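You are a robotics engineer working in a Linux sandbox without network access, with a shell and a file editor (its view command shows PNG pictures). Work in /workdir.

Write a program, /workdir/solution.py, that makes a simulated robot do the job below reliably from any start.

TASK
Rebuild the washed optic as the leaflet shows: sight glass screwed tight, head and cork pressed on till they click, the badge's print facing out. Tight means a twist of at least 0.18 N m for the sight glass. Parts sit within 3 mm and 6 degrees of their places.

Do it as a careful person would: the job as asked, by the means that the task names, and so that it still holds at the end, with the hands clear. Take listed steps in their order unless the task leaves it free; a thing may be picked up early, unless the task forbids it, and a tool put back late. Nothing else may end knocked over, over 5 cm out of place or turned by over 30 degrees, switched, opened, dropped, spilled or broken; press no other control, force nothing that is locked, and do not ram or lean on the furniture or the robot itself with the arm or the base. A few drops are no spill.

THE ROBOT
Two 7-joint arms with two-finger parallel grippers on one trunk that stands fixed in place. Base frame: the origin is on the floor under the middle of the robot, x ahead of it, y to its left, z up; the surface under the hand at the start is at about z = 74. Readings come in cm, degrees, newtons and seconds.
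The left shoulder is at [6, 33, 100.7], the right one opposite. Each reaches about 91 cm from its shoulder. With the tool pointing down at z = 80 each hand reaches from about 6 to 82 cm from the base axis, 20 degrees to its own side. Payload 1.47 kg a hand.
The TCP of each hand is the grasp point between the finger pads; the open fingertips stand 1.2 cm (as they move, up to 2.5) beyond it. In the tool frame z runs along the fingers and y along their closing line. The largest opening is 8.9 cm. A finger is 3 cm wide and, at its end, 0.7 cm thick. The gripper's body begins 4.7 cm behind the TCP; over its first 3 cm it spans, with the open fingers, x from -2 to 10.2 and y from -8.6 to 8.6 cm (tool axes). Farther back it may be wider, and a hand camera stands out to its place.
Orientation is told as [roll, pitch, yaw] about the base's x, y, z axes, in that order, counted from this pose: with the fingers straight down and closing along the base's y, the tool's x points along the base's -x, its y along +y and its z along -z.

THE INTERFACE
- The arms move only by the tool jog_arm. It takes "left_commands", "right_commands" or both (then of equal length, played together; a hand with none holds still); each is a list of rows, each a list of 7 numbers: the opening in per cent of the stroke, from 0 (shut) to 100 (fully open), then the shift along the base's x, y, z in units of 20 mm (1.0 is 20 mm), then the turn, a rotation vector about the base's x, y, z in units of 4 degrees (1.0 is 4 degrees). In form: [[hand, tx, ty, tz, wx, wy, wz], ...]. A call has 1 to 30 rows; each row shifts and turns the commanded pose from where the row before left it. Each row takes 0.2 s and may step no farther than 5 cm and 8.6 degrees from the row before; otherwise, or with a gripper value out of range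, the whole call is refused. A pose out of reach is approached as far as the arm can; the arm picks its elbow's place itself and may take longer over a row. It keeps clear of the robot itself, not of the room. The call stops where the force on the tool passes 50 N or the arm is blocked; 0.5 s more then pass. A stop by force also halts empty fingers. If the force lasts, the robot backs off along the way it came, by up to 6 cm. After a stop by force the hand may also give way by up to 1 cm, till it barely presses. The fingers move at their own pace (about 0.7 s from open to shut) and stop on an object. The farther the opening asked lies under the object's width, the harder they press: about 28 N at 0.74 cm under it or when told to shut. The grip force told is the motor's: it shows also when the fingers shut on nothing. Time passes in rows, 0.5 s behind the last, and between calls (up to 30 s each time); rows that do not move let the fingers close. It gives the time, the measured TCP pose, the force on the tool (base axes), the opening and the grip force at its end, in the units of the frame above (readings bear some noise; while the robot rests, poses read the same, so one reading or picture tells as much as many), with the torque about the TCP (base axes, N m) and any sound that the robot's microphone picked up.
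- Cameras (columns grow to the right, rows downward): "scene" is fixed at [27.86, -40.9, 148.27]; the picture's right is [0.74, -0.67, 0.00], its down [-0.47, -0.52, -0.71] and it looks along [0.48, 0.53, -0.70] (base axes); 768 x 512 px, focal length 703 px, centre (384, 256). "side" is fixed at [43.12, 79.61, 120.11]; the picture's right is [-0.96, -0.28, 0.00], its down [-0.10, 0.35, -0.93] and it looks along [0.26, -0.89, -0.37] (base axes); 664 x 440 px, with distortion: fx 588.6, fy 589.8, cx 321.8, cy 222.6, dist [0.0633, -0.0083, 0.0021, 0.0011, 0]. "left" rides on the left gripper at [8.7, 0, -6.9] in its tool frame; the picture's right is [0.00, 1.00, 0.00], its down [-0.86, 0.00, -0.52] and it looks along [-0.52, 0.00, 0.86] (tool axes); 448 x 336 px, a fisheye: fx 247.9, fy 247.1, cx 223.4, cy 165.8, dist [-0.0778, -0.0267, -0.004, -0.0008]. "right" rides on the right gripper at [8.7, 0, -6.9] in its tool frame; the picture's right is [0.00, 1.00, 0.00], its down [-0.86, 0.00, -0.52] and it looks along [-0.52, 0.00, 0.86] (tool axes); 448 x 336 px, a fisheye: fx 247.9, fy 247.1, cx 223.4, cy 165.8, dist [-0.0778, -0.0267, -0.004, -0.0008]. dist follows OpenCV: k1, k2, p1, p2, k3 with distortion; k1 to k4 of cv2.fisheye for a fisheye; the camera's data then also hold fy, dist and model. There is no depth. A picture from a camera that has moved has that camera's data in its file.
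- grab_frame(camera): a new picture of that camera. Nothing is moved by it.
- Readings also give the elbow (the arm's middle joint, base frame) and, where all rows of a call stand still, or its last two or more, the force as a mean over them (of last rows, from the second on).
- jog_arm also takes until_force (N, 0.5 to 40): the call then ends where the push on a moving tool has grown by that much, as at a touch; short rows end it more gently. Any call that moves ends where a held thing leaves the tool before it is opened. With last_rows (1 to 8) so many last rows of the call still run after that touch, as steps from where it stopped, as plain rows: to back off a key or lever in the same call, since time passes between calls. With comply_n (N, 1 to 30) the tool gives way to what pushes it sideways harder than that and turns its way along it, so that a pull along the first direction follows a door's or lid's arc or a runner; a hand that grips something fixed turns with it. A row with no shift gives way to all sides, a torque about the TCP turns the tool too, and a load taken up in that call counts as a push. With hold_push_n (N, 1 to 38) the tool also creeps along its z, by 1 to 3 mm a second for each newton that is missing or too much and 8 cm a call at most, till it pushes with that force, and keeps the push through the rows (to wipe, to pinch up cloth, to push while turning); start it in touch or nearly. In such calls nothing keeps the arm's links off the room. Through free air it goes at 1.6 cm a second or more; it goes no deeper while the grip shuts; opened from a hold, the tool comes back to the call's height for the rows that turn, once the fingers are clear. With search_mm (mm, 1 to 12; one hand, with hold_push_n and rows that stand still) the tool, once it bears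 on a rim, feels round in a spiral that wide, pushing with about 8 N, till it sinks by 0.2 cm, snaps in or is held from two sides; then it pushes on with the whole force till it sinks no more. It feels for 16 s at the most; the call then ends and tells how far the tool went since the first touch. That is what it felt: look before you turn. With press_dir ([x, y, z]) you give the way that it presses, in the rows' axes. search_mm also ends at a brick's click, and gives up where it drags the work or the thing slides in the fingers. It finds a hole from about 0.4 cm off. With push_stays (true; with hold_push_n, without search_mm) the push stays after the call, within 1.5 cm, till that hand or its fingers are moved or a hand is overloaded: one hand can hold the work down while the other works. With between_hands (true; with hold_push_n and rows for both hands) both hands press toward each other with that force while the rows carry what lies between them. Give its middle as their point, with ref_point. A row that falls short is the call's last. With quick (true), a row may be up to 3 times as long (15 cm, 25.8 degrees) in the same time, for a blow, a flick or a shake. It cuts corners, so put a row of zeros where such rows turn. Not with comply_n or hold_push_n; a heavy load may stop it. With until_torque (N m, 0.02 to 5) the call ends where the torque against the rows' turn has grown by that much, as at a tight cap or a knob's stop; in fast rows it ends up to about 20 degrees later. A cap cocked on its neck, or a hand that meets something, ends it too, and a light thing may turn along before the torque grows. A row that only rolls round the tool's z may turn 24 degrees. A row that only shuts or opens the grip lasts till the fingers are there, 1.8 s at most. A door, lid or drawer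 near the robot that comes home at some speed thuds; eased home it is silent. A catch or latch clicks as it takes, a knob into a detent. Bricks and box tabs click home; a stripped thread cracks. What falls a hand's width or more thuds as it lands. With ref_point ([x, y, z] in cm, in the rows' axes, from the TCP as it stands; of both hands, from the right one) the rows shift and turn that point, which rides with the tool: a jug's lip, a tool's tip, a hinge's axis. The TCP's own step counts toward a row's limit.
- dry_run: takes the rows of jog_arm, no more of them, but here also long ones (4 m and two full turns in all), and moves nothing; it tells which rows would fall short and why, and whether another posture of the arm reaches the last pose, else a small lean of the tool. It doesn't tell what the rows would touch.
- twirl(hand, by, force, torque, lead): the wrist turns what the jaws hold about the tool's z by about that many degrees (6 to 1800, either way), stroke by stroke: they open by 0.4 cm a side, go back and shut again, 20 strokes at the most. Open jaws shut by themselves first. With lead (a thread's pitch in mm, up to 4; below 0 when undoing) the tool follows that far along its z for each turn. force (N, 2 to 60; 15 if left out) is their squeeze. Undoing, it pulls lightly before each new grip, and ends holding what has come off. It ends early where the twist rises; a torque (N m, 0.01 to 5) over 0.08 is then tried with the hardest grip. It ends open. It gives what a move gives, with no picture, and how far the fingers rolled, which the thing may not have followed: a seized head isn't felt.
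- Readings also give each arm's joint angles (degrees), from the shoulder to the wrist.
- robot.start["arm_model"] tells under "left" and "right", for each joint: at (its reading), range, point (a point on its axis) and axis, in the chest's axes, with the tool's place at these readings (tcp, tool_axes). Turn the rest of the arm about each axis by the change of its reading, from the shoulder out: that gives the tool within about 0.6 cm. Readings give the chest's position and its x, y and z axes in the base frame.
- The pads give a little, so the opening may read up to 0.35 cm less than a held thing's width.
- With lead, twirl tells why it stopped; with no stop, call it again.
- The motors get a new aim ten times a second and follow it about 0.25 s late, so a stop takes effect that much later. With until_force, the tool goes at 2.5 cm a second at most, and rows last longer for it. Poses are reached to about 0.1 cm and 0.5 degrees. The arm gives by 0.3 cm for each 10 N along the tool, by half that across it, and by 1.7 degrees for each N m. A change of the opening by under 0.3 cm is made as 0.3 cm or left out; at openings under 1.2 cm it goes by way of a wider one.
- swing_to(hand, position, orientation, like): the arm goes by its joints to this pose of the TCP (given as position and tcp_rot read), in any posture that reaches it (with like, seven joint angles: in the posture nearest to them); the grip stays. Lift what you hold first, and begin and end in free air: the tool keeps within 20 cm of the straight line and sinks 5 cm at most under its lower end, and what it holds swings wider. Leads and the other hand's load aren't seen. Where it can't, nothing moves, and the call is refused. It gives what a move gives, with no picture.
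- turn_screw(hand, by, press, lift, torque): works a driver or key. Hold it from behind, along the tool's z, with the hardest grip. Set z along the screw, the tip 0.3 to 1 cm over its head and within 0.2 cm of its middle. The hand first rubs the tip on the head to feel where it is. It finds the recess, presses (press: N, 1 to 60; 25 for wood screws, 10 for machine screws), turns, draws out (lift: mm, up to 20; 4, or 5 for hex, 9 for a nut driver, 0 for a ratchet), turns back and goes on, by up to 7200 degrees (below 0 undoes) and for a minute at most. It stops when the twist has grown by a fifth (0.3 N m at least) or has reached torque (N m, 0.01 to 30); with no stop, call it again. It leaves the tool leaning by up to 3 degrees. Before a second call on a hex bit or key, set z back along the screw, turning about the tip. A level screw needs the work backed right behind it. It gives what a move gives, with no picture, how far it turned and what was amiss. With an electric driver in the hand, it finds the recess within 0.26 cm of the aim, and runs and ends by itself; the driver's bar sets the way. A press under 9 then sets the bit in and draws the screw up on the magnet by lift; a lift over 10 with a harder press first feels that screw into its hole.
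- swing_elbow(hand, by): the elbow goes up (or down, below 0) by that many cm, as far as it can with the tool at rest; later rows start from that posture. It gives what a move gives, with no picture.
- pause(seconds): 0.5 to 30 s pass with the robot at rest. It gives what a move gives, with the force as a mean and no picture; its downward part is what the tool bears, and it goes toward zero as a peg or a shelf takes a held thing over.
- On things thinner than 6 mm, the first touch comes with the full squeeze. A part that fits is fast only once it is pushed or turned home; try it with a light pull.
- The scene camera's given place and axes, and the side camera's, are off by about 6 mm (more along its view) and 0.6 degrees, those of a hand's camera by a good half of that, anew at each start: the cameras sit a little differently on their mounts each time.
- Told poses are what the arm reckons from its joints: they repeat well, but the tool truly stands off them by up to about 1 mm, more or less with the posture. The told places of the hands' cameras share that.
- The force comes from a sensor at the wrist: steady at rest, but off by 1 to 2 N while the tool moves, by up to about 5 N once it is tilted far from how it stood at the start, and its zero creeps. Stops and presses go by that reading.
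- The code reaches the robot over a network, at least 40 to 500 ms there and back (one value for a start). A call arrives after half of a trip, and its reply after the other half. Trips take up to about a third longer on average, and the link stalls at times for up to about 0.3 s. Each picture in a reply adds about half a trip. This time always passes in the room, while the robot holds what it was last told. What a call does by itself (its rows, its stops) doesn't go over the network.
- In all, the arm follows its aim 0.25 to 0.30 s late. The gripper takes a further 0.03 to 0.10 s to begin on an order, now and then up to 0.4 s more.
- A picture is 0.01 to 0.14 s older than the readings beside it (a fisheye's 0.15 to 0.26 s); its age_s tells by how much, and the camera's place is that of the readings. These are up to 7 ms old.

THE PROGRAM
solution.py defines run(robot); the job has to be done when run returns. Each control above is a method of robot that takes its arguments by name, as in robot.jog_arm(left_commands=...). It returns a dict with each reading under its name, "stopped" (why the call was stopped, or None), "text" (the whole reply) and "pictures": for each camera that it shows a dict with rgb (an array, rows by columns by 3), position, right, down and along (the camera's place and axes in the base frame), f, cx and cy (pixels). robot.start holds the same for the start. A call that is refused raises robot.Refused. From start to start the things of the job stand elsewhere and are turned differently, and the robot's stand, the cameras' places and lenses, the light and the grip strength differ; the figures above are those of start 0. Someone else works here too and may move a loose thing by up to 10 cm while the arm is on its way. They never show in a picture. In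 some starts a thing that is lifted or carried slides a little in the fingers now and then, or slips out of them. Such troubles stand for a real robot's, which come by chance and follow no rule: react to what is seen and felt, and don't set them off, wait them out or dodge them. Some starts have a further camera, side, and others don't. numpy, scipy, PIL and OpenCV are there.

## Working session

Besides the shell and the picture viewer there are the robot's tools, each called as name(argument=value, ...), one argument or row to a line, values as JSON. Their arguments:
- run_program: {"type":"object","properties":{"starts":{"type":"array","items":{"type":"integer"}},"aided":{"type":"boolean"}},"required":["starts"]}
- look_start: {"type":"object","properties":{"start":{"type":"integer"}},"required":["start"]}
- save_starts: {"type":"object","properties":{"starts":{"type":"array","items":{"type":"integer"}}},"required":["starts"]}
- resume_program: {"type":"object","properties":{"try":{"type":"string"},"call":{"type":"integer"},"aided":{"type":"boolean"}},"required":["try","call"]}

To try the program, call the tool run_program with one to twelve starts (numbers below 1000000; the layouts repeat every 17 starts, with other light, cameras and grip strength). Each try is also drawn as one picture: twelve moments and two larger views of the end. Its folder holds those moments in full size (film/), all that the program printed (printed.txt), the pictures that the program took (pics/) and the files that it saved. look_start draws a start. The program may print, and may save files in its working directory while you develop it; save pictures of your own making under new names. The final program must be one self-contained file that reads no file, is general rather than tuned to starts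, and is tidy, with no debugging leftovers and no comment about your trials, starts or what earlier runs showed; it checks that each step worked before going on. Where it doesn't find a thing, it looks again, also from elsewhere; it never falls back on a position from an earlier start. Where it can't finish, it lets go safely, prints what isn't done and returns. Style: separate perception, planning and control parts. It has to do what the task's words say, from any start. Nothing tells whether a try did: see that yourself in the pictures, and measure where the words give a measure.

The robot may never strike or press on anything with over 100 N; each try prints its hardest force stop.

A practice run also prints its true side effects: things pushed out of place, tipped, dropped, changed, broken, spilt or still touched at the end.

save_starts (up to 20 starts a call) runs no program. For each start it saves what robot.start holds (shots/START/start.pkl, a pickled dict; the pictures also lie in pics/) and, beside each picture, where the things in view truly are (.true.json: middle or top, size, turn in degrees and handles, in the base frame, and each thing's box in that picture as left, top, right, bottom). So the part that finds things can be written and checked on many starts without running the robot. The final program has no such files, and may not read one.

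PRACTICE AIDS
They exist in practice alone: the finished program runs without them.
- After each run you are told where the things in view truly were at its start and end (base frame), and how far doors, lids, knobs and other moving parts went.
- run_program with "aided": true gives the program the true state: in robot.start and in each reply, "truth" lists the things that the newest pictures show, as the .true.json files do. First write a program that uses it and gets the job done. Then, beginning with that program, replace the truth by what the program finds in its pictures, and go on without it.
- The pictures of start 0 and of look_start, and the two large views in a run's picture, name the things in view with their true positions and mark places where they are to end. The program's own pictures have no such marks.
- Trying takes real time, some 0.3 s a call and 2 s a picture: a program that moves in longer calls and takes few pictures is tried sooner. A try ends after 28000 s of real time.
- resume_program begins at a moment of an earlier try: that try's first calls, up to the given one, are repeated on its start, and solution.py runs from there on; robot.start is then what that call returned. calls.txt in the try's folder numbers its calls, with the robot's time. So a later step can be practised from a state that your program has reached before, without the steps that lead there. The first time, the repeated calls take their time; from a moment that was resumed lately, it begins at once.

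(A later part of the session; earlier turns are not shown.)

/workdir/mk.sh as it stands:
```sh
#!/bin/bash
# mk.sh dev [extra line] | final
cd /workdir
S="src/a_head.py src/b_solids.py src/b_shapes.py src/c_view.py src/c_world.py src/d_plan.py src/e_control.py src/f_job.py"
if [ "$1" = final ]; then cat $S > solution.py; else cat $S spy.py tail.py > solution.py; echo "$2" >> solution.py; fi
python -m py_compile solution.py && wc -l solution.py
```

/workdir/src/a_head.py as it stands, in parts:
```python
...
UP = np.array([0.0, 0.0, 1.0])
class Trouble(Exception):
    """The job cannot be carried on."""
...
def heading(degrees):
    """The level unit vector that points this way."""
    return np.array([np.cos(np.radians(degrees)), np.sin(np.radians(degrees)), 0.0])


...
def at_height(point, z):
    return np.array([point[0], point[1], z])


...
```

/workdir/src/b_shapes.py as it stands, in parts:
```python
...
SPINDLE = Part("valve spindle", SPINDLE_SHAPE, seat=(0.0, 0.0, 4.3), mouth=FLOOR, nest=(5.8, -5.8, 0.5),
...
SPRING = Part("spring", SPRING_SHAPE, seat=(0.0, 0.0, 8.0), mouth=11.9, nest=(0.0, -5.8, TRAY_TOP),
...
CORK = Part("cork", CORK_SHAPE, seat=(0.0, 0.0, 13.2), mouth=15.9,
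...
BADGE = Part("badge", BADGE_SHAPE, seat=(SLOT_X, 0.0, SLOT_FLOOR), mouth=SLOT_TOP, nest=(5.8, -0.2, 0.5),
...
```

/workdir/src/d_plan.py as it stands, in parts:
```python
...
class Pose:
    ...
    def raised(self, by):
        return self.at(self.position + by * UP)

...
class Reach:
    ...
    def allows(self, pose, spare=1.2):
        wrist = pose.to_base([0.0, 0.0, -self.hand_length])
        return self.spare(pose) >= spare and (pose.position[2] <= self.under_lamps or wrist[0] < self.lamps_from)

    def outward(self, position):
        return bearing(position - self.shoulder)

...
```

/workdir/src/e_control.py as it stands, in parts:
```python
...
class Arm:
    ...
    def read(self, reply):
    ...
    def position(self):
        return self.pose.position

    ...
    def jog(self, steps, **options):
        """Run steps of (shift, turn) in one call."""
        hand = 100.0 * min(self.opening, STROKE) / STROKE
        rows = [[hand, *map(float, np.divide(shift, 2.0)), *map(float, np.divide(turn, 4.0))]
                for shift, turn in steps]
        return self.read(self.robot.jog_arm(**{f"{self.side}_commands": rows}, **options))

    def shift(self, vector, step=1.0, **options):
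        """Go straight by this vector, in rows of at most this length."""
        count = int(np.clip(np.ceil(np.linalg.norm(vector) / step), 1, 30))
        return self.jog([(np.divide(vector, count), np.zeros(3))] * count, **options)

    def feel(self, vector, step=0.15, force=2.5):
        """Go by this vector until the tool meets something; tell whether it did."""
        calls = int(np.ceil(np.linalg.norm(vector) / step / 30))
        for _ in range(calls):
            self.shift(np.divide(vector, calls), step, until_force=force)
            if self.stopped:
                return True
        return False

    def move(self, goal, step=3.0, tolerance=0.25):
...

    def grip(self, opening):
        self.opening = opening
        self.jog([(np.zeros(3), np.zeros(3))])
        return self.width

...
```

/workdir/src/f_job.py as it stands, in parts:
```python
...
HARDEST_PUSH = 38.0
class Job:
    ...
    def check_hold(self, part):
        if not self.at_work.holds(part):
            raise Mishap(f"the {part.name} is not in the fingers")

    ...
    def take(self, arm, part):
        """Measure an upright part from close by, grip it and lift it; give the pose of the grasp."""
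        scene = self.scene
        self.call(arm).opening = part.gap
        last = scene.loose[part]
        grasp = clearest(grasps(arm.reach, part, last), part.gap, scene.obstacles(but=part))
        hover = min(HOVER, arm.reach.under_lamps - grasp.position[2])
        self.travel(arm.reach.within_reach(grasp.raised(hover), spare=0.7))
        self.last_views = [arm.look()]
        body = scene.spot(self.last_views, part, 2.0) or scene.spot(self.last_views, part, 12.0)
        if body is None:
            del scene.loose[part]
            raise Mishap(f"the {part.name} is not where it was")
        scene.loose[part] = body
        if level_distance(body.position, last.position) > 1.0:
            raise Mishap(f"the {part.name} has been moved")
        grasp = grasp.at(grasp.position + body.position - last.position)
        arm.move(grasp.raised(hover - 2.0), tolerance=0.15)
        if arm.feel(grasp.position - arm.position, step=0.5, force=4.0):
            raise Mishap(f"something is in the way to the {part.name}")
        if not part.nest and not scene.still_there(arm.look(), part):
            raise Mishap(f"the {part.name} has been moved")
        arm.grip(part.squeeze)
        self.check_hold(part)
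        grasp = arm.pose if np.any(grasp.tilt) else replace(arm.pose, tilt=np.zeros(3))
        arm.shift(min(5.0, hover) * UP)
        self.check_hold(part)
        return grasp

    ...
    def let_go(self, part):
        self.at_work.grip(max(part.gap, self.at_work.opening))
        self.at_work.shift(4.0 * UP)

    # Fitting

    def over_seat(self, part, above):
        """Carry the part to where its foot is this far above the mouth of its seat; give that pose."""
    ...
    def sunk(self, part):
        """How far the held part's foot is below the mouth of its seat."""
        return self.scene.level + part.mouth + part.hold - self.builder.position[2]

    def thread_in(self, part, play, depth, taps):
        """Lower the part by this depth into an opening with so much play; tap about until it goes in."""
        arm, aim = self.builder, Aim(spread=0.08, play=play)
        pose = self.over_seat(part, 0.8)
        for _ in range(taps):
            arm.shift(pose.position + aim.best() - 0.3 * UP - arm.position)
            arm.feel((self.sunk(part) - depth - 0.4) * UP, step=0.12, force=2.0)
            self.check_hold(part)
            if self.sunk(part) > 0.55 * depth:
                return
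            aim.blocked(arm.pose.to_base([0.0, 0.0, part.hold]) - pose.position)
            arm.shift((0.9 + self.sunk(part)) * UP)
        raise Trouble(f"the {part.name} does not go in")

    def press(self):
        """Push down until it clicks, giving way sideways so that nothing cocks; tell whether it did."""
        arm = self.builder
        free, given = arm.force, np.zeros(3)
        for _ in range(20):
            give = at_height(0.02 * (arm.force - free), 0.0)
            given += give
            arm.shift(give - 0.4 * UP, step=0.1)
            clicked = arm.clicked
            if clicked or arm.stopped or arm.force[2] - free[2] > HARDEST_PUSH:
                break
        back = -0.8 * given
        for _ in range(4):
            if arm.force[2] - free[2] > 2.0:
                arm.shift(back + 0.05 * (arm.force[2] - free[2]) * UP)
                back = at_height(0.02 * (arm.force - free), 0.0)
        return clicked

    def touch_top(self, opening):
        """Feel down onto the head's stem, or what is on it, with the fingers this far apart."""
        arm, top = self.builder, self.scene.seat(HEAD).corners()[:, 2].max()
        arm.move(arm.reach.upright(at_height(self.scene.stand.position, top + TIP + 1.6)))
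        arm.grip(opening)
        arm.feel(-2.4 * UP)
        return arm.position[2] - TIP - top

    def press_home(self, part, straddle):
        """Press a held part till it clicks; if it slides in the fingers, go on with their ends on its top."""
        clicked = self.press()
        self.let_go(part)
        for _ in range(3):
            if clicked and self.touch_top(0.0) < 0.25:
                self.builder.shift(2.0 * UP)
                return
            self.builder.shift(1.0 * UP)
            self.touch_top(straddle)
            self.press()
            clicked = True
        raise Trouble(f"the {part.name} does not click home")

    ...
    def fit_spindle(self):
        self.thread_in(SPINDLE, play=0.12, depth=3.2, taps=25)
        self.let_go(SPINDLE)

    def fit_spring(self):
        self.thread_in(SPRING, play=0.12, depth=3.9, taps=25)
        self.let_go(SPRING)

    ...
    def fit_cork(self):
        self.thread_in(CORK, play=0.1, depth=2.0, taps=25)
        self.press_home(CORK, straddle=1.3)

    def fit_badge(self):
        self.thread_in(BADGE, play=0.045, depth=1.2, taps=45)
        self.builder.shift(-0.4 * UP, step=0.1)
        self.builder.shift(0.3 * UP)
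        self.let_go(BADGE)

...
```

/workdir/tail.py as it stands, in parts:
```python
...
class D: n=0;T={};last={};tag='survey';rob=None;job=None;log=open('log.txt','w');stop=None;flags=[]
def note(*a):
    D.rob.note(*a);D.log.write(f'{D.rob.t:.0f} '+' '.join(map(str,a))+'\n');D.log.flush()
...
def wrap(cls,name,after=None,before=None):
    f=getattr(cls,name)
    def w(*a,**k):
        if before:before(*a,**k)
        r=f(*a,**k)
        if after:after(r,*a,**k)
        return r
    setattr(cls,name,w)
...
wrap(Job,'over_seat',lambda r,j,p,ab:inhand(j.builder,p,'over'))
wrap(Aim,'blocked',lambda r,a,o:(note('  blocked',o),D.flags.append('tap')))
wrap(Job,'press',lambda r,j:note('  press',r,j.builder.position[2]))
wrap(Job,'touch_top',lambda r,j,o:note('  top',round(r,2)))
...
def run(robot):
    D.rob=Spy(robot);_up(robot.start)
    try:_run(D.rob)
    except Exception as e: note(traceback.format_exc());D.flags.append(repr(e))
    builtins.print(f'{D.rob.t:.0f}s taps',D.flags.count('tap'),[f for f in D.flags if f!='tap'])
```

```bash
cd /workdir; python - <<'E'
s=open('src/e_control.py').read()
s=s.replace('''    def grip(self, opening):''','''    def rise(self, by):
        """Go straight up by this much, or as far as there is room."""
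        heights = [z for z in np.arange(by, 0.5, -0.5) if self.reach.allows(self.pose.raised(z), spare=0.0)]
        if heights:
            self.shift(heights[0] * UP)

    def press(self, hardest):
        """Push down until something clicks, and ease off again; tell whether it clicked.

        The arm gives aslant under the load, so the push is steered to keep the side force at zero.
        """
        tilt, free = self.pose.tilt, self.force
        slant = -0.18 * heading(self.reach.outward(self.position))

        def push(by):
            side = at_height(self.force - free, 0.0)
            slant[:] += 0.02 * np.sign(by) * side
            self.jog([((by * (slant - UP) + 0.025 * side) / 4, (tilt - self.pose.tilt) / 4)] * 4)
            return self.force[2] - free[2]

        for _ in range(20):
            load = push(0.4)
            clicked = self.clicked
            if clicked or self.stopped or load > hardest:
                break
        for _ in range(8):
            if load > 2.0:
                load = push(-min(0.6, 0.06 * load))
        return clicked

    def search(self, width):
        """Feel round in a spiral this wide until the held thing sinks into an opening."""
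        self.jog([(np.zeros(3), np.zeros(3))] * 3, hold_push_n=5.0, search_mm=10.0 * width)

    def grip(self, opening):''')
open('src/e_control.py','w').write(s)

s=open('src/f_job.py').read()
i=s.index("    def press(self):");j=s.index("    def touch_top")
s=s[:i]+s[j:]
s=s.replace("self.press()","self.builder.press(HARDEST_PUSH)")
s=s.replace('''            if self.sunk(part) > 0.55 * depth:
                return
''','''            if self.sunk(part) > 0.55 * depth:
                return True
''').replace('''        raise Trouble(f"the {part.name} does not go in")
''','''        return False
''')
s=s.replace('''        self.thread_in(SPINDLE, play=0.12, depth=3.2, taps=25)
''','''        if not self.thread_in(SPINDLE, play=0.1, depth=3.2, taps=30):
            raise Trouble("the spindle does not go into its hole")
''').replace('''        self.thread_in(SPRING, play=0.12, depth=3.9, taps=25)
''','''        if not self.thread_in(SPRING, play=0.1, depth=3.9, taps=30):
            raise Trouble("the spring does not go over the spindle")
''').replace('''        self.thread_in(CORK, play=0.1, depth=2.0, taps=25)
''','''        if not self.thread_in(CORK, play=0.04, depth=2.0, taps=10):
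            self.over_seat(CORK, 0.8)
            self.builder.feel(-2.0 * UP)
            self.builder.search(0.4)
            self.check_hold(CORK)
            if self.sunk(CORK) < 0.9:
                raise Trouble("the cork does not go over the stem")
''').replace('''        self.thread_in(BADGE, play=0.045, depth=1.2, taps=45)
''','''        if not self.thread_in(BADGE, play=0.045, depth=1.2, taps=60):
            raise Trouble("the badge does not go into its slot")
''')
s=s.replace('''        self.at_work.shift(4.0 * UP)

    # Fitting''','''        self.at_work.rise(4.0)

    # Fitting''').replace("arm.shift(min(5.0, hover) * UP)","arm.rise(5.0)")
open('src/f_job.py','w').write(s)
s=open('tail.py').read()
s=s.replace("wrap(Job,'press',lambda r,j:note('  press',r,j.builder.position[2]))","wrap(Arm,'press',lambda r,a,h:note('  press',r,a.position[2]))\nwrap(Arm,'search',lambda r,a,h:(note('  search',a.position[2]),D.flags.append('search')))")
s=s.replace("D.flags.append('tap')","D.flags.append('tap'+D.tag)").replace("D.flags.count('tap'),[f for f in D.flags if f!='tap']","{f[3:]:D.flags.count(f) for f in D.flags if f[:3]=='tap'},[f for f in D.flags if f[:3]!='tap']")
open('tail.py','w').write(s)
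E
./mk.sh dev
```

```text
1533 solution.py
```

run_program(
  starts=[8,10,11,12],
  aided=true,
)

```text
start 8: the program ran to its end; ended at 876 s after 580 calls; force stops 0; side effects: measure badge is still touched; picture: runs/022_start8/film.png
truly, at the start (base frame, cm): sealing ring middle [58.7, 6.8, 77.1], turned 79.0 degrees; valve spindle middle [64.5, 0.0, 78.3], turned 90.0 degrees; coil spring middle [58.7, 0.0, 77.7], turned 90.0 degrees; measure badge middle [64.5, 5.6, 76.2], turned -90.0 degrees; sight glass middle [67.8, -5.4, 76.1], turned 64.0 degrees; optic head middle [68.1, -15.6, 76.2], turned 18.0 degrees; cork sleeve middle [51.0, -3.4, 75.2], turned 94.0 degrees; thumb nut middle [57.0, 35.0, 91.2], turned -90.0 degrees; top cover middle [57.0, 40.0, 90.5], turned -90.0 degrees; tasting glass middle [53.0, -40.5, 77.5], turned 90.0 degrees; thumb nut middle [57.0, 45.0, 91.2], turned -90.0 degrees; steel barrel middle [57.0, 40.0, 83.7], turned -90.0 degrees; tasting glass middle [61.8, -40.5, 77.5], turned 90.0 degrees; piston middle [57.0, 40.0, 87.6], turned -90.0 degrees; valve cage middle [57.0, 40.0, 78.7], turned -90.0 degrees
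truly, at the end (base frame, cm): sealing ring middle [56.5, -12.0, 81.8], turned 161.0 degrees; valve spindle middle [56.5, -12.0, 82.1], turned 90.0 degrees; coil spring middle [56.5, -12.1, 83.5], turned 95.0 degrees; measure badge middle [26.2, -53.2, 104.7], turned -155.0 degrees; sight glass middle [56.5, -12.0, 84.1], turned 152.0 degrees; optic head middle [56.5, -12.0, 87.7], turned 6.0 degrees; cork sleeve middle [56.5, -12.0, 88.4], turned 167.0 degrees; thumb nut middle [57.0, 45.0, 91.2], turned -90.0 degrees; top cover middle [57.0, 40.0, 90.5], turned -90.0 degrees; thumb nut middle [57.0, 35.0, 91.2], turned -90.0 degrees; steel barrel middle [57.0, 40.0, 83.7], turned -90.0 degrees; piston middle [57.0, 40.0, 87.6], turned -90.0 degrees; tasting glass middle [53.0, -40.5, 77.5], turned 90.0 degrees; valve cage middle [57.0, 40.0, 78.7], turned -90.0 degrees
876s taps {'spindle': 18, 'spring': 8, 'cork': 10, 'badge': 60} ['SLID valve spindle [-0.47 -0.01 -0.1 ]', 'SLID valve spindle [-0.55  0.04 -0.16]', 'SLID spring [-0.44  0.08  0.05]', 'SLID spring [-0.4   0.08  0.1 ]', 'SLID sight glass [-0.36  0.1  -0.03]', 'Once more: the head has been moved.', 'Once more: the head has been moved.', 'Once more: the head has been moved.', 'SLID cork [-0.37  0.05 -0.01]', 'SLID cork [-0.4   0.02 -0.06]', 'SLID cork [-0.37  0.08 -0.08]', 'search', 'Stopped: the badge does not go into its slot. Not fitted: badge.']

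start 10: the program ran to its end; ended at 338 s after 164 calls; force stops 0; side effects: none; picture: runs/022_start10/film.png
truly, at the start (base frame, cm): sealing ring middle [68.8, 20.9, 77.2], turned 91.0 degrees; valve spindle middle [74.5, 15.0, 78.3], turned 90.0 degrees; coil spring middle [68.7, 15.0, 77.7], turned 90.0 degrees; measure badge middle [74.5, 20.6, 76.2], turned -90.0 degrees; sight glass middle [54.5, 17.5, 76.1], turned -155.0 degrees; optic head middle [69.7, -11.7, 76.2], turned 130.0 degrees; cork sleeve middle [79.1, -10.8, 75.2], turned 118.0 degrees; thumb nut middle [67.0, 50.0, 91.2], turned -90.0 degrees; top cover middle [67.0, 55.0, 90.5], turned -90.0 degrees; steel barrel middle [67.0, 55.0, 83.7], turned -90.0 degrees; thumb nut middle [67.0, 60.0, 91.2], turned -90.0 degrees; piston middle [67.0, 55.0, 87.6], turned -90.0 degrees; tasting glass middle [63.0, -25.5, 77.5], turned 90.0 degrees; tasting glass middle [71.8, -25.5, 77.5], turned 90.0 degrees; scrap tray middle [81.5, 36.0, 75.3], turned -90.0 degrees
truly, at the end (base frame, cm): sealing ring middle [66.5, 3.1, 81.8], turned 84.0 degrees; valve spindle middle [41.1, -13.5, 74.8], turned 66.0 degrees; coil spring middle [68.7, 15.0, 77.7], turned 90.0 degrees; measure badge middle [74.5, 20.6, 76.2], turned -90.0 degrees; sight glass middle [54.5, 17.5, 76.1], turned -155.0 degrees; optic head middle [69.7, -11.7, 76.2], turned 130.0 degrees; cork sleeve middle [79.1, -10.8, 75.2], turned 118.0 degrees; thumb nut middle [67.0, 50.0, 91.2], turned -90.0 degrees; thumb nut middle [67.0, 60.0, 91.2], turned -90.0 degrees; top cover middle [67.0, 55.0, 90.5], turned -90.0 degrees
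338s taps {} ['Once more: the valve spindle is not in the fingers.', 'Once more: the valve spindle has been moved.', 'Once more: the valve spindle is not where it was.', 'Stopped: the valve spindle is not to be seen. Not fitted: valve spindle, spring, sight glass, head, cork, badge.']

start 11: the program ran to its end; ended at 352 s after 159 calls; force stops 0; side effects: none; picture: runs/022_start11/film.png
truly, at the start (base frame, cm): sealing ring middle [58.7, 20.8, 77.2], turned 90.0 degrees; valve spindle middle [64.5, 15.0, 78.3], turned 90.0 degrees; coil spring middle [58.7, 15.0, 77.7], turned 90.0 degrees; measure badge middle [64.5, 20.6, 76.2], turned -90.0 degrees; sight glass middle [73.6, 0.9, 76.1], turned -109.0 degrees; optic head middle [74.3, 19.9, 76.2], turned -13.0 degrees; cork sleeve middle [53.2, -10.8, 75.2], turned -93.0 degrees; thumb nut middle [57.0, 50.0, 91.2], turned -90.0 degrees; top cover middle [57.0, 55.0, 90.5], turned -90.0 degrees; tasting glass middle [53.0, -25.5, 77.5], turned 90.0 degrees; steel barrel middle [57.0, 55.0, 83.7], turned -90.0 degrees; piston middle [57.0, 55.0, 87.6], turned -90.0 degrees; thumb nut middle [57.0, 60.0, 91.2], turned -90.0 degrees; tasting glass middle [61.8, -25.5, 77.5], turned 90.0 degrees
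truly, at the end (base frame, cm): sealing ring middle [56.5, 3.1, 81.8], turned 74.0 degrees; valve spindle middle [64.5, 15.0, 78.3], turned 90.0 degrees; coil spring middle [58.7, 15.0, 77.7], turned 90.0 degrees; measure badge middle [64.5, 20.6, 76.2], turned -90.0 degrees; sight glass middle [73.6, 0.9, 76.1], turned -109.0 degrees; optic head middle [74.3, 19.9, 76.2], turned -13.0 degrees; cork sleeve middle [53.2, -10.8, 75.2], turned -93.0 degrees; thumb nut middle [57.0, 50.0, 91.2], turned -90.0 degrees; thumb nut middle [57.0, 60.0, 91.2], turned -90.0 degrees; top cover middle [57.0, 55.0, 90.5], turned -90.0 degrees; steel barrel middle [57.0, 55.0, 83.7], turned -90.0 degrees; piston middle [57.0, 55.0, 87.6], turned -90.0 degrees; flight board middle [56.0, -50.0, 75.1], turned -90.0 degrees
351s taps {} ['Once more: the sealing ring is not in the fingers.', 'Once more: the sealing ring is not in the fingers.', 'Once more: the sealing ring is not where it was.', 'Stopped: the sealing ring is not to be seen. Not fitted: sealing ring, valve spindle, spring, sight glass, head, cork, badge.']

start 12: the program ran to its end; ended at 653 s after 400 calls; force stops 0; side effects: none; picture: runs/022_start12/film.png
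truly, at the start (base frame, cm): sealing ring middle [63.5, 14.5, 77.1], turned 80.0 degrees; valve spindle middle [69.5, 10.0, 78.3], turned 90.0 degrees; coil spring middle [63.7, 10.0, 77.7], turned 90.0 degrees; measure badge middle [69.5, 15.6, 76.2], turned -90.0 degrees; sight glass middle [54.9, -12.5, 76.1], turned -45.0 degrees; optic head middle [77.3, 10.9, 76.2], turned -114.0 degrees; cork sleeve middle [71.2, 2.1, 75.2], turned 166.0 degrees; tasting glass middle [58.0, -30.5, 77.5], turned 90.0 degrees; tasting glass middle [66.8, -30.5, 77.5], turned 90.0 degrees; thumb nut middle [62.0, 45.0, 91.2], turned -90.0 degrees
truly, at the end (base frame, cm): sealing ring middle [61.4, -2.0, 81.8], turned -4.0 degrees; valve spindle middle [61.5, -1.9, 82.1], turned 90.0 degrees; coil spring middle [61.4, -2.0, 83.5], turned 90.0 degrees; measure badge middle [56.9, -2.0, 81.7], turned -90.0 degrees; sight glass middle [61.5, -2.0, 84.1], turned -83.0 degrees; optic head middle [61.5, -2.0, 87.7], turned -117.0 degrees; cork sleeve middle [61.5, -2.0, 88.4], turned -19.0 degrees; thumb nut middle [62.0, 55.0, 91.2], turned -90.0 degrees; top cover middle [62.0, 50.0, 90.5], turned -90.0 degrees; thumb nut middle [62.0, 45.0, 91.2], turned -90.0 degrees; steel barrel middle [62.0, 50.0, 83.7], turned -90.0 degrees; piston middle [62.0, 50.0, 87.6], turned -90.0 degrees
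653s taps {'badge': 23} ['SLID head [ 0.38 -0.04  0.  ]', 'SLID head [ 0.38 -0.02  0.  ]', 'The optic is rebuilt.']
```

```bash
cd /workdir && ls && wc -l src/* && cat mk.sh && cat src/a_head* src/b_solids* src/b_shapes*
```

```text
__pycache__
dev.py
ex.py
ex_full.py
exlib.py
fit1.py
geo.py
mk.sh
pics
runs
shots
show.py
solution.py
spy.py
src
start0
t1.py
t2.py
t3.py
t4.py
t5.py
tail.py
tools.py
v
x_press.py
   54 src/a_head.py
  108 src/b_shapes.py
  143 src/b_solids.py
  238 src/c_view.py
  178 src/c_world.py
  221 src/d_plan.py
  134 src/e_control.py
  363 src/f_job.py
 1439 total
#!/bin/bash
# mk.sh dev [extra line] | final
cd /workdir
S="src/a_head.py src/b_solids.py src/b_shapes.py src/c_view.py src/c_world.py src/d_plan.py src/e_control.py src/f_job.py"
if [ "$1" = final ]; then cat $S > solution.py; else cat $S spy.py tail.py > solution.py; echo "$2" >> solution.py; fi
python -m py_compile solution.py && wc -l solution.py
"""Rebuild the spirit optic on its stand as the leaflet shows.

The file has four parts: the shapes of the things, perception (pictures to
places), planning (places to poses) and control (poses to moves), and then the
job, which takes the leaflet's steps in their order and checks each of them.
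Lengths are in cm, angles in degrees and forces in newtons, in the base frame.
"""
from dataclasses import dataclass, field, replace
from itertools import combinations, product

import cv2
import numpy as np
from scipy import ndimage
from scipy.spatial import cKDTree
from scipy.spatial.transform import Rotation

UP = np.array([0.0, 0.0, 1.0])


class Trouble(Exception):
    """The job cannot be carried on."""


class Mishap(Trouble):
    """A step went amiss and may be begun again."""


def heading(degrees):
    """The level unit vector that points this way."""
    return np.array([np.cos(np.radians(degrees)), np.sin(np.radians(degrees)), 0.0])


def bearing(vector):
    return np.degrees(np.arctan2(vector[1], vector[0]))


def turned(rotation_vector):
    return Rotation.from_rotvec(rotation_vector, degrees=True).as_matrix()


def at_height(point, z):
    return np.array([point[0], point[1], z])


def level_distance(a, b):
    return float(np.hypot(a[0] - b[0], a[1] - b[1]))


def tilt_of(axis):
    """The level rotation vector that takes the vertical to this upward axis."""
    across = np.cross(UP, axis)
    size = np.linalg.norm(across)
    return across / max(size, 1e-9) * np.degrees(np.arctan2(size, axis[2]))


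# --------------------------------------------------------------------------
# Shapes
# --------------------------------------------------------------------------

@dataclass(frozen=True)
class Cone:
    """An upright cylinder or cut cone, with a bore if one is given."""
    radii: tuple
    heights: tuple
    side: str
    top: str
    bore: float = 0.0
    at: tuple = (0.0, 0.0)
    inside: str = "hole"

    @property
    def bounds(self):
        reach = max(self.radii)
        return (np.array([self.at[0] - reach, self.at[1] - reach, self.heights[0]]),
                np.array([self.at[0] + reach, self.at[1] + reach, self.heights[1]]))

    def shifted(self, x, y, z):
        return replace(self, at=(self.at[0] + x, self.at[1] + y), heights=tuple(np.add(self.heights, z)))

    def hits(self, origin, rays):
        """For each face: how far the rays go to it, which of them meet it, and its paint."""
        x, y, z = origin - [*self.at, 0.0]
        u, v, w = rays.T
        low, high = self.heights
        slope = (self.radii[1] - self.radii[0]) / (high - low)
        walls = [(self.radii[0] + slope * (z - low), slope, -1.0, self.side)]
        if self.bore:
            walls.append((self.bore, 0.0, 1.0, self.inside))
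        for radius, slope, sign, paint in walls:
            a = u * u + v * v - (slope * w) ** 2
            b = x * u + y * v - radius * slope * w
            far = (sign * np.sqrt(b * b - a * (x * x + y * y - radius * radius)) - b) / a
            yield far, (z + far * w > low) & (z + far * w < high), paint
        for radius, height in zip(self.radii, self.heights):
            far = (height - z) / w
            out = np.hypot(x + far * u, y + far * v)
            yield far, (out < radius) & (out >= self.bore), self.top


@dataclass(frozen=True)
class Box:
    x: tuple
    y: tuple
    heights: tuple
    side: str
    top: str

    @property
    def bounds(self):
        return np.sort([self.x, self.y, self.heights]).T

    def shifted(self, x, y, z):
        return replace(self, x=tuple(np.add(self.x, x)), y=tuple(np.add(self.y, y)),
                       heights=tuple(np.add(self.heights, z)))

    def hits(self, origin, rays):
        first, second = ((corner - origin)[:, None] / rays.T for corner in self.bounds)
        enter = np.minimum(first, second)
        far = enter.max(axis=0)
        met = far < np.maximum(first, second).min(axis=0)
        yield far, met & (enter[2] < far), self.side
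        yield far, met & (enter[2] == far), self.top


def rod(radius, low, high, side, top=None, **more):
    return Cone((radius, radius), (low, high), side, top or side, **more)


@dataclass(frozen=True)
class Body:
    """A shape (a tuple of solids) at a place."""
    shape: tuple
    position: np.ndarray
    matrix: np.ndarray = field(default_factory=lambda: np.eye(3))

    @property
    def axis(self):
        return self.matrix[:, 2]

    @property
    def yaw(self):
        return bearing(self.matrix[:, 0])

    @property
    def lean(self):
        return np.linalg.norm(tilt_of(self.axis))

    def to_base(self, points):
        return self.position + np.asarray(points) @ self.matrix.T

    def to_own(self, points):
        return (np.asarray(points) - self.position) @ self.matrix

    def moved(self, shift=(0.0, 0.0, 0.0), turn=(0.0, 0.0, 0.0)):
        return Body(self.shape, self.position + shift, turned(turn) @ self.matrix)

    def corners(self):
        return self.to_base([corner for solid in self.shape
                             for corner in product(*zip(*solid.bounds))])

    def skin(self, cell=0.5):
        """Points on the top of each solid, about one cell apart."""
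        points = []
        for solid in self.shape:
            low, high = solid.bounds
            spans = (np.linspace(a, b, int((b - a) / cell) + 2) for a, b in zip(low[:2], high[:2]))
            top = np.array(list(product(*spans, [high[2]])))
            if isinstance(solid, Cone):
                top = top[np.linalg.norm(top[:, :2] - solid.at, axis=1) < max(solid.radii) + 0.15]
            points.extend(top)
        return self.to_base(points)

    def distance(self, points):
        """How far the nearest of these points is from the boxes around the solids; below 0 inside."""
        points = self.to_own(points)
        nearest = np.inf
        for low, high in (solid.bounds for solid in self.shape):
            out = np.maximum(low - points, points - high)
            gaps = np.linalg.norm(out.clip(min=0.0), axis=1) + out.max(axis=1).clip(max=0.0)
            nearest = gaps.min(initial=nearest)
        return nearest

    def cast(self, origin, rays):
        """How far each ray goes to this body (inf for a miss) and the paint that it meets."""
        origin, rays = self.to_own(origin), rays @ self.matrix
        depth, paints = np.full(len(rays), np.inf), np.zeros(len(rays), int)
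        for solid in self.shape:
            low, high = solid.bounds
            middle = (low + high) / 2 - origin
            limit = middle @ middle - np.sum((high - low) ** 2) / 4
            near = np.flatnonzero(rays @ middle > (np.sqrt(limit) if limit > 0 else -np.inf))
            with np.errstate(invalid="ignore", divide="ignore"):
                for far, met, paint in solid.hits(origin, rays[near]):
                    met &= (far > 0) & (far < depth[near])
                    depth[near[met]], paints[near[met]] = far[met], PAINT_NUMBER[paint]
        return depth, paints



# Colours as shares of the red, green and blue of the bare bar top.
PAINTS = {
    "bar": (1.0, 1.0, 1.0), "hole": (0.05, 0.05, 0.05), "finger": (0.2, 0.2, 0.22),
    "board": (1.0, 0.93, 0.85), "board side": (0.54, 0.42, 0.26), "shaded board": (0.8, 0.74, 0.68),
    "green": (0.35, 0.47, 0.59), "green side": (0.16, 0.2, 0.17),
    "grey": (0.33, 0.38, 0.51), "grey side": (0.24, 0.22, 0.18),
    "steel": (0.95, 1.12, 1.5), "steel side": (0.55, 0.55, 0.55), "coil": (0.62, 0.7, 0.88),
    "white": (1.03, 1.25, 1.68), "white side": (0.72, 0.74, 0.84),
    "red": (0.85, 0.39, 0.43), "red side": (0.42, 0.15, 0.09),
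    "cork": (1.19, 1.12, 1.0), "cork side": (0.75, 0.62, 0.43), "bore": (0.36, 0.27, 0.13),
    "veiled": (0.52, 0.52, 0.6), "pane": (0.82, 0.85, 0.92), "dimmed": (0.74, 0.74, 0.78),
    "shaded grey": (0.24, 0.26, 0.32), "print": (0.6, 0.57, 0.33),
}
PAINT_NUMBER = {name: number for number, name in enumerate(PAINTS)}
COLOURS = np.array(list(PAINTS.values()), np.float32)

# The stand, about the axis of its cup, with the badge's slot towards -x.
RIM, FLOOR, SLOT_X, SLOT_TOP, SLOT_FLOOR = 8.5, 7.5, -4.62, 7.2, 6.0
STAND = (
    Box((-4.0, 6.5), (-5.0, 5.0), (0.0, 0.65), "green side", "green"),
    *(rod(0.33, 0.65, 0.8, "steel", at=at) for at in product((-3.05, 5.5), (-4.02, 4.02))),
    Box((4.3, 5.4), (-1.0, 1.0), (0.65, 7.0), "green side", "green"),
    Box((2.2, 4.3), (-1.0, 1.0), (6.0, 7.0), "green side", "green"),
    rod(2.4, 6.0, FLOOR, "grey side", "grey", bore=0.43),
    rod(0.6, 6.0, 6.2, "hole"),
    rod(2.4, FLOOR, RIM, "grey side", "grey", bore=1.91),
    Box((-4.05, -2.2), (-0.56, 0.56), (5.6, 6.1), "grey side", "grey"),
    Box((-5.2, -4.05), (-2.25, 2.25), (5.6, SLOT_TOP), "grey side", "grey"),
    Box((SLOT_X - 0.21, SLOT_X + 0.21), (-1.9, 1.9), (SLOT_TOP, SLOT_TOP + 0.01), "hole", "hole"),
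)

# The tray, about the post that the ring lies on.
TRAY_TOP, POST_TOP, POST_RADIUS = 2.2, 3.0, 1.53
TRAY = (
    Box((-2.82, 8.36), (-8.33, 2.83), (0.0, TRAY_TOP), "board side", "board"),
    rod(POST_RADIUS, TRAY_TOP, POST_TOP, "board side", "board"),
    *(rod(0.3, TRAY_TOP, TRAY_TOP + 0.15, "steel", at=at) for at in ((-2.2, 2.1), (7.65, -7.7))),
)

# The parts, each about the middle of its foot. The badge's print faces -x.
RING_SHAPE = (rod(1.8, 0.0, 0.5, "red side", "red", bore=1.35, inside="red side"),)
SPINDLE_SHAPE = (rod(0.3, 0.0, 7.6, "steel side", "steel"), rod(0.8, 3.2, 3.7, "white side", "white"))
SPRING_SHAPE = (rod(0.6, 0.0, 3.0, "coil"),)
GLASS_SHAPE = (rod(1.58, 0.0, 0.01, "dimmed"),
               rod(1.78, 0.0, 0.55, "grey side", bore=1.58, inside="grey side"),
               rod(2.0, 0.55, 1.27, "grey side", "veiled", bore=1.58, inside="grey side"),
               rod(1.8, 4.19, 4.2, "pane", bore=1.52, inside="pane"))
HEAD_SHAPE = (rod(2.17, 0.0, 1.1, "grey side"), Cone((2.17, 1.65), (1.1, 1.5), "shaded grey", "grey"),
              Cone((1.65, 0.57), (1.5, 1.85), "grey", "grey"), rod(0.57, 1.85, 4.37, "steel side", "steel"))
CORK_SHAPE = (Cone((1.1, 0.94), (0.0, 2.4), "cork side", "cork", bore=0.6, inside="bore"),)
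BADGE_SHAPE = (Box((-0.15, -0.14), (-1.8, 1.8), (0.0, 3.4), "print", "grey side"),
               Box((-0.14, 0.15), (-1.8, 1.8), (0.0, 3.4), "grey side", "grey side"))

TASTER_RADIUS, TASTER_HEIGHT = 2.45, 7.0


@dataclass(frozen=True)
class Part:
    name: str
    shape: tuple
    seat: tuple         # of its foot on the stand
    mouth: float        # how high on the stand its foot first meets what it goes into
    hold: float         # how high above its foot the TCP takes it
    gap: float          # the opening that clears it
    squeeze: float      # the opening asked to hold it
    width: float        # the opening read while it is held
    loose_like: float   # the least likeness in a close picture where it is loose
    seated_like: float  # and where it is seated
    nest: tuple = None  # of its foot on the tray, if it is kept there


RING = Part("sealing ring", RING_SHAPE, seat=(0.0, 0.0, FLOOR + 0.05), mouth=RIM, nest=(0.0, 0.0, POST_TOP),
            hold=2.5, gap=4.6, squeeze=2.1, width=2.05, loose_like=0.62, seated_like=0.6)
SPINDLE = Part("valve spindle", SPINDLE_SHAPE, seat=(0.0, 0.0, 4.3), mouth=FLOOR, nest=(5.8, -5.8, 0.5),
               hold=8.1, gap=2.5, squeeze=0.0, width=0.6, loose_like=0.5, seated_like=0.45)
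SPRING = Part("spring", SPRING_SHAPE, seat=(0.0, 0.0, 8.0), mouth=11.9, nest=(0.0, -5.8, TRAY_TOP),
              hold=4.0, gap=2.5, squeeze=0.6, width=1.2, loose_like=0.3, seated_like=0.23)
GLASS = Part("sight glass", GLASS_SHAPE, seat=(0.0, 0.0, 8.0), mouth=RIM,
             hold=4.6, gap=5.5, squeeze=2.8, width=3.55, loose_like=0.38, seated_like=0.15)
HEAD = Part("head", HEAD_SHAPE, seat=(0.0, 0.0, 11.5), mouth=12.2,
            hold=4.7, gap=3.0, squeeze=0.0, width=1.15, loose_like=0.42, seated_like=0.33)
CORK = Part("cork", CORK_SHAPE, seat=(0.0, 0.0, 13.2), mouth=15.9,
            hold=3.4, gap=3.6, squeeze=1.0, width=2.0, loose_like=0.6, seated_like=0.2)
BADGE = Part("badge", BADGE_SHAPE, seat=(SLOT_X, 0.0, SLOT_FLOOR), mouth=SLOT_TOP, nest=(5.8, -0.2, 0.5),
             hold=4.5, gap=5.0, squeeze=2.8, width=3.6, loose_like=0.55, seated_like=0.4)
PARTS = (RING, SPINDLE, SPRING, GLASS, HEAD, CORK, BADGE)
FULL_TRAY = TRAY + tuple(solid.shifted(*part.nest) for part in (SPINDLE, SPRING, BADGE) for solid in part.shape)

STROKE = 8.9
CAMERA = Box((2.0, 10.4), (-2.5, 2.5), (-12.0, -4.7), "finger", "finger")


def fingertip(width):
    """How far the fingertips stand beyond the TCP at this opening."""
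    return float(np.interp(width, (0.0, 2.0, 4.0, 6.0, 7.5, STROKE), (2.46, 2.52, 2.42, 2.12, 1.75, 1.23)))


def gripper(width):
    """The fingers, their links and the gripper's body, in the tool frame."""
    tip, half = fingertip(width), width / 2
    fingers = ((1.5, 0.0, 0.7, 0.0, 2.3), (1.6, 0.1, 1.6, 2.3, 4.2), (1.8, 0.1, 3.7, 4.2, 7.2))
    return (*(Box((-wide, wide), (sign * (half + inner), sign * (half + outer)),
                  (tip - back, tip - front), "finger", "finger")
              for wide, inner, outer, front, back in fingers for sign in (-1, 1)),
            Box((-2.0, 2.0), (-max(6.0, half + 4.2), max(6.0, half + 4.2)), (-7.7, -4.7), "finger", "finger"),
            Box((-4.0, 4.0), (-6.0, 6.0), (-22.0, -7.7), "finger", "finger"))
```

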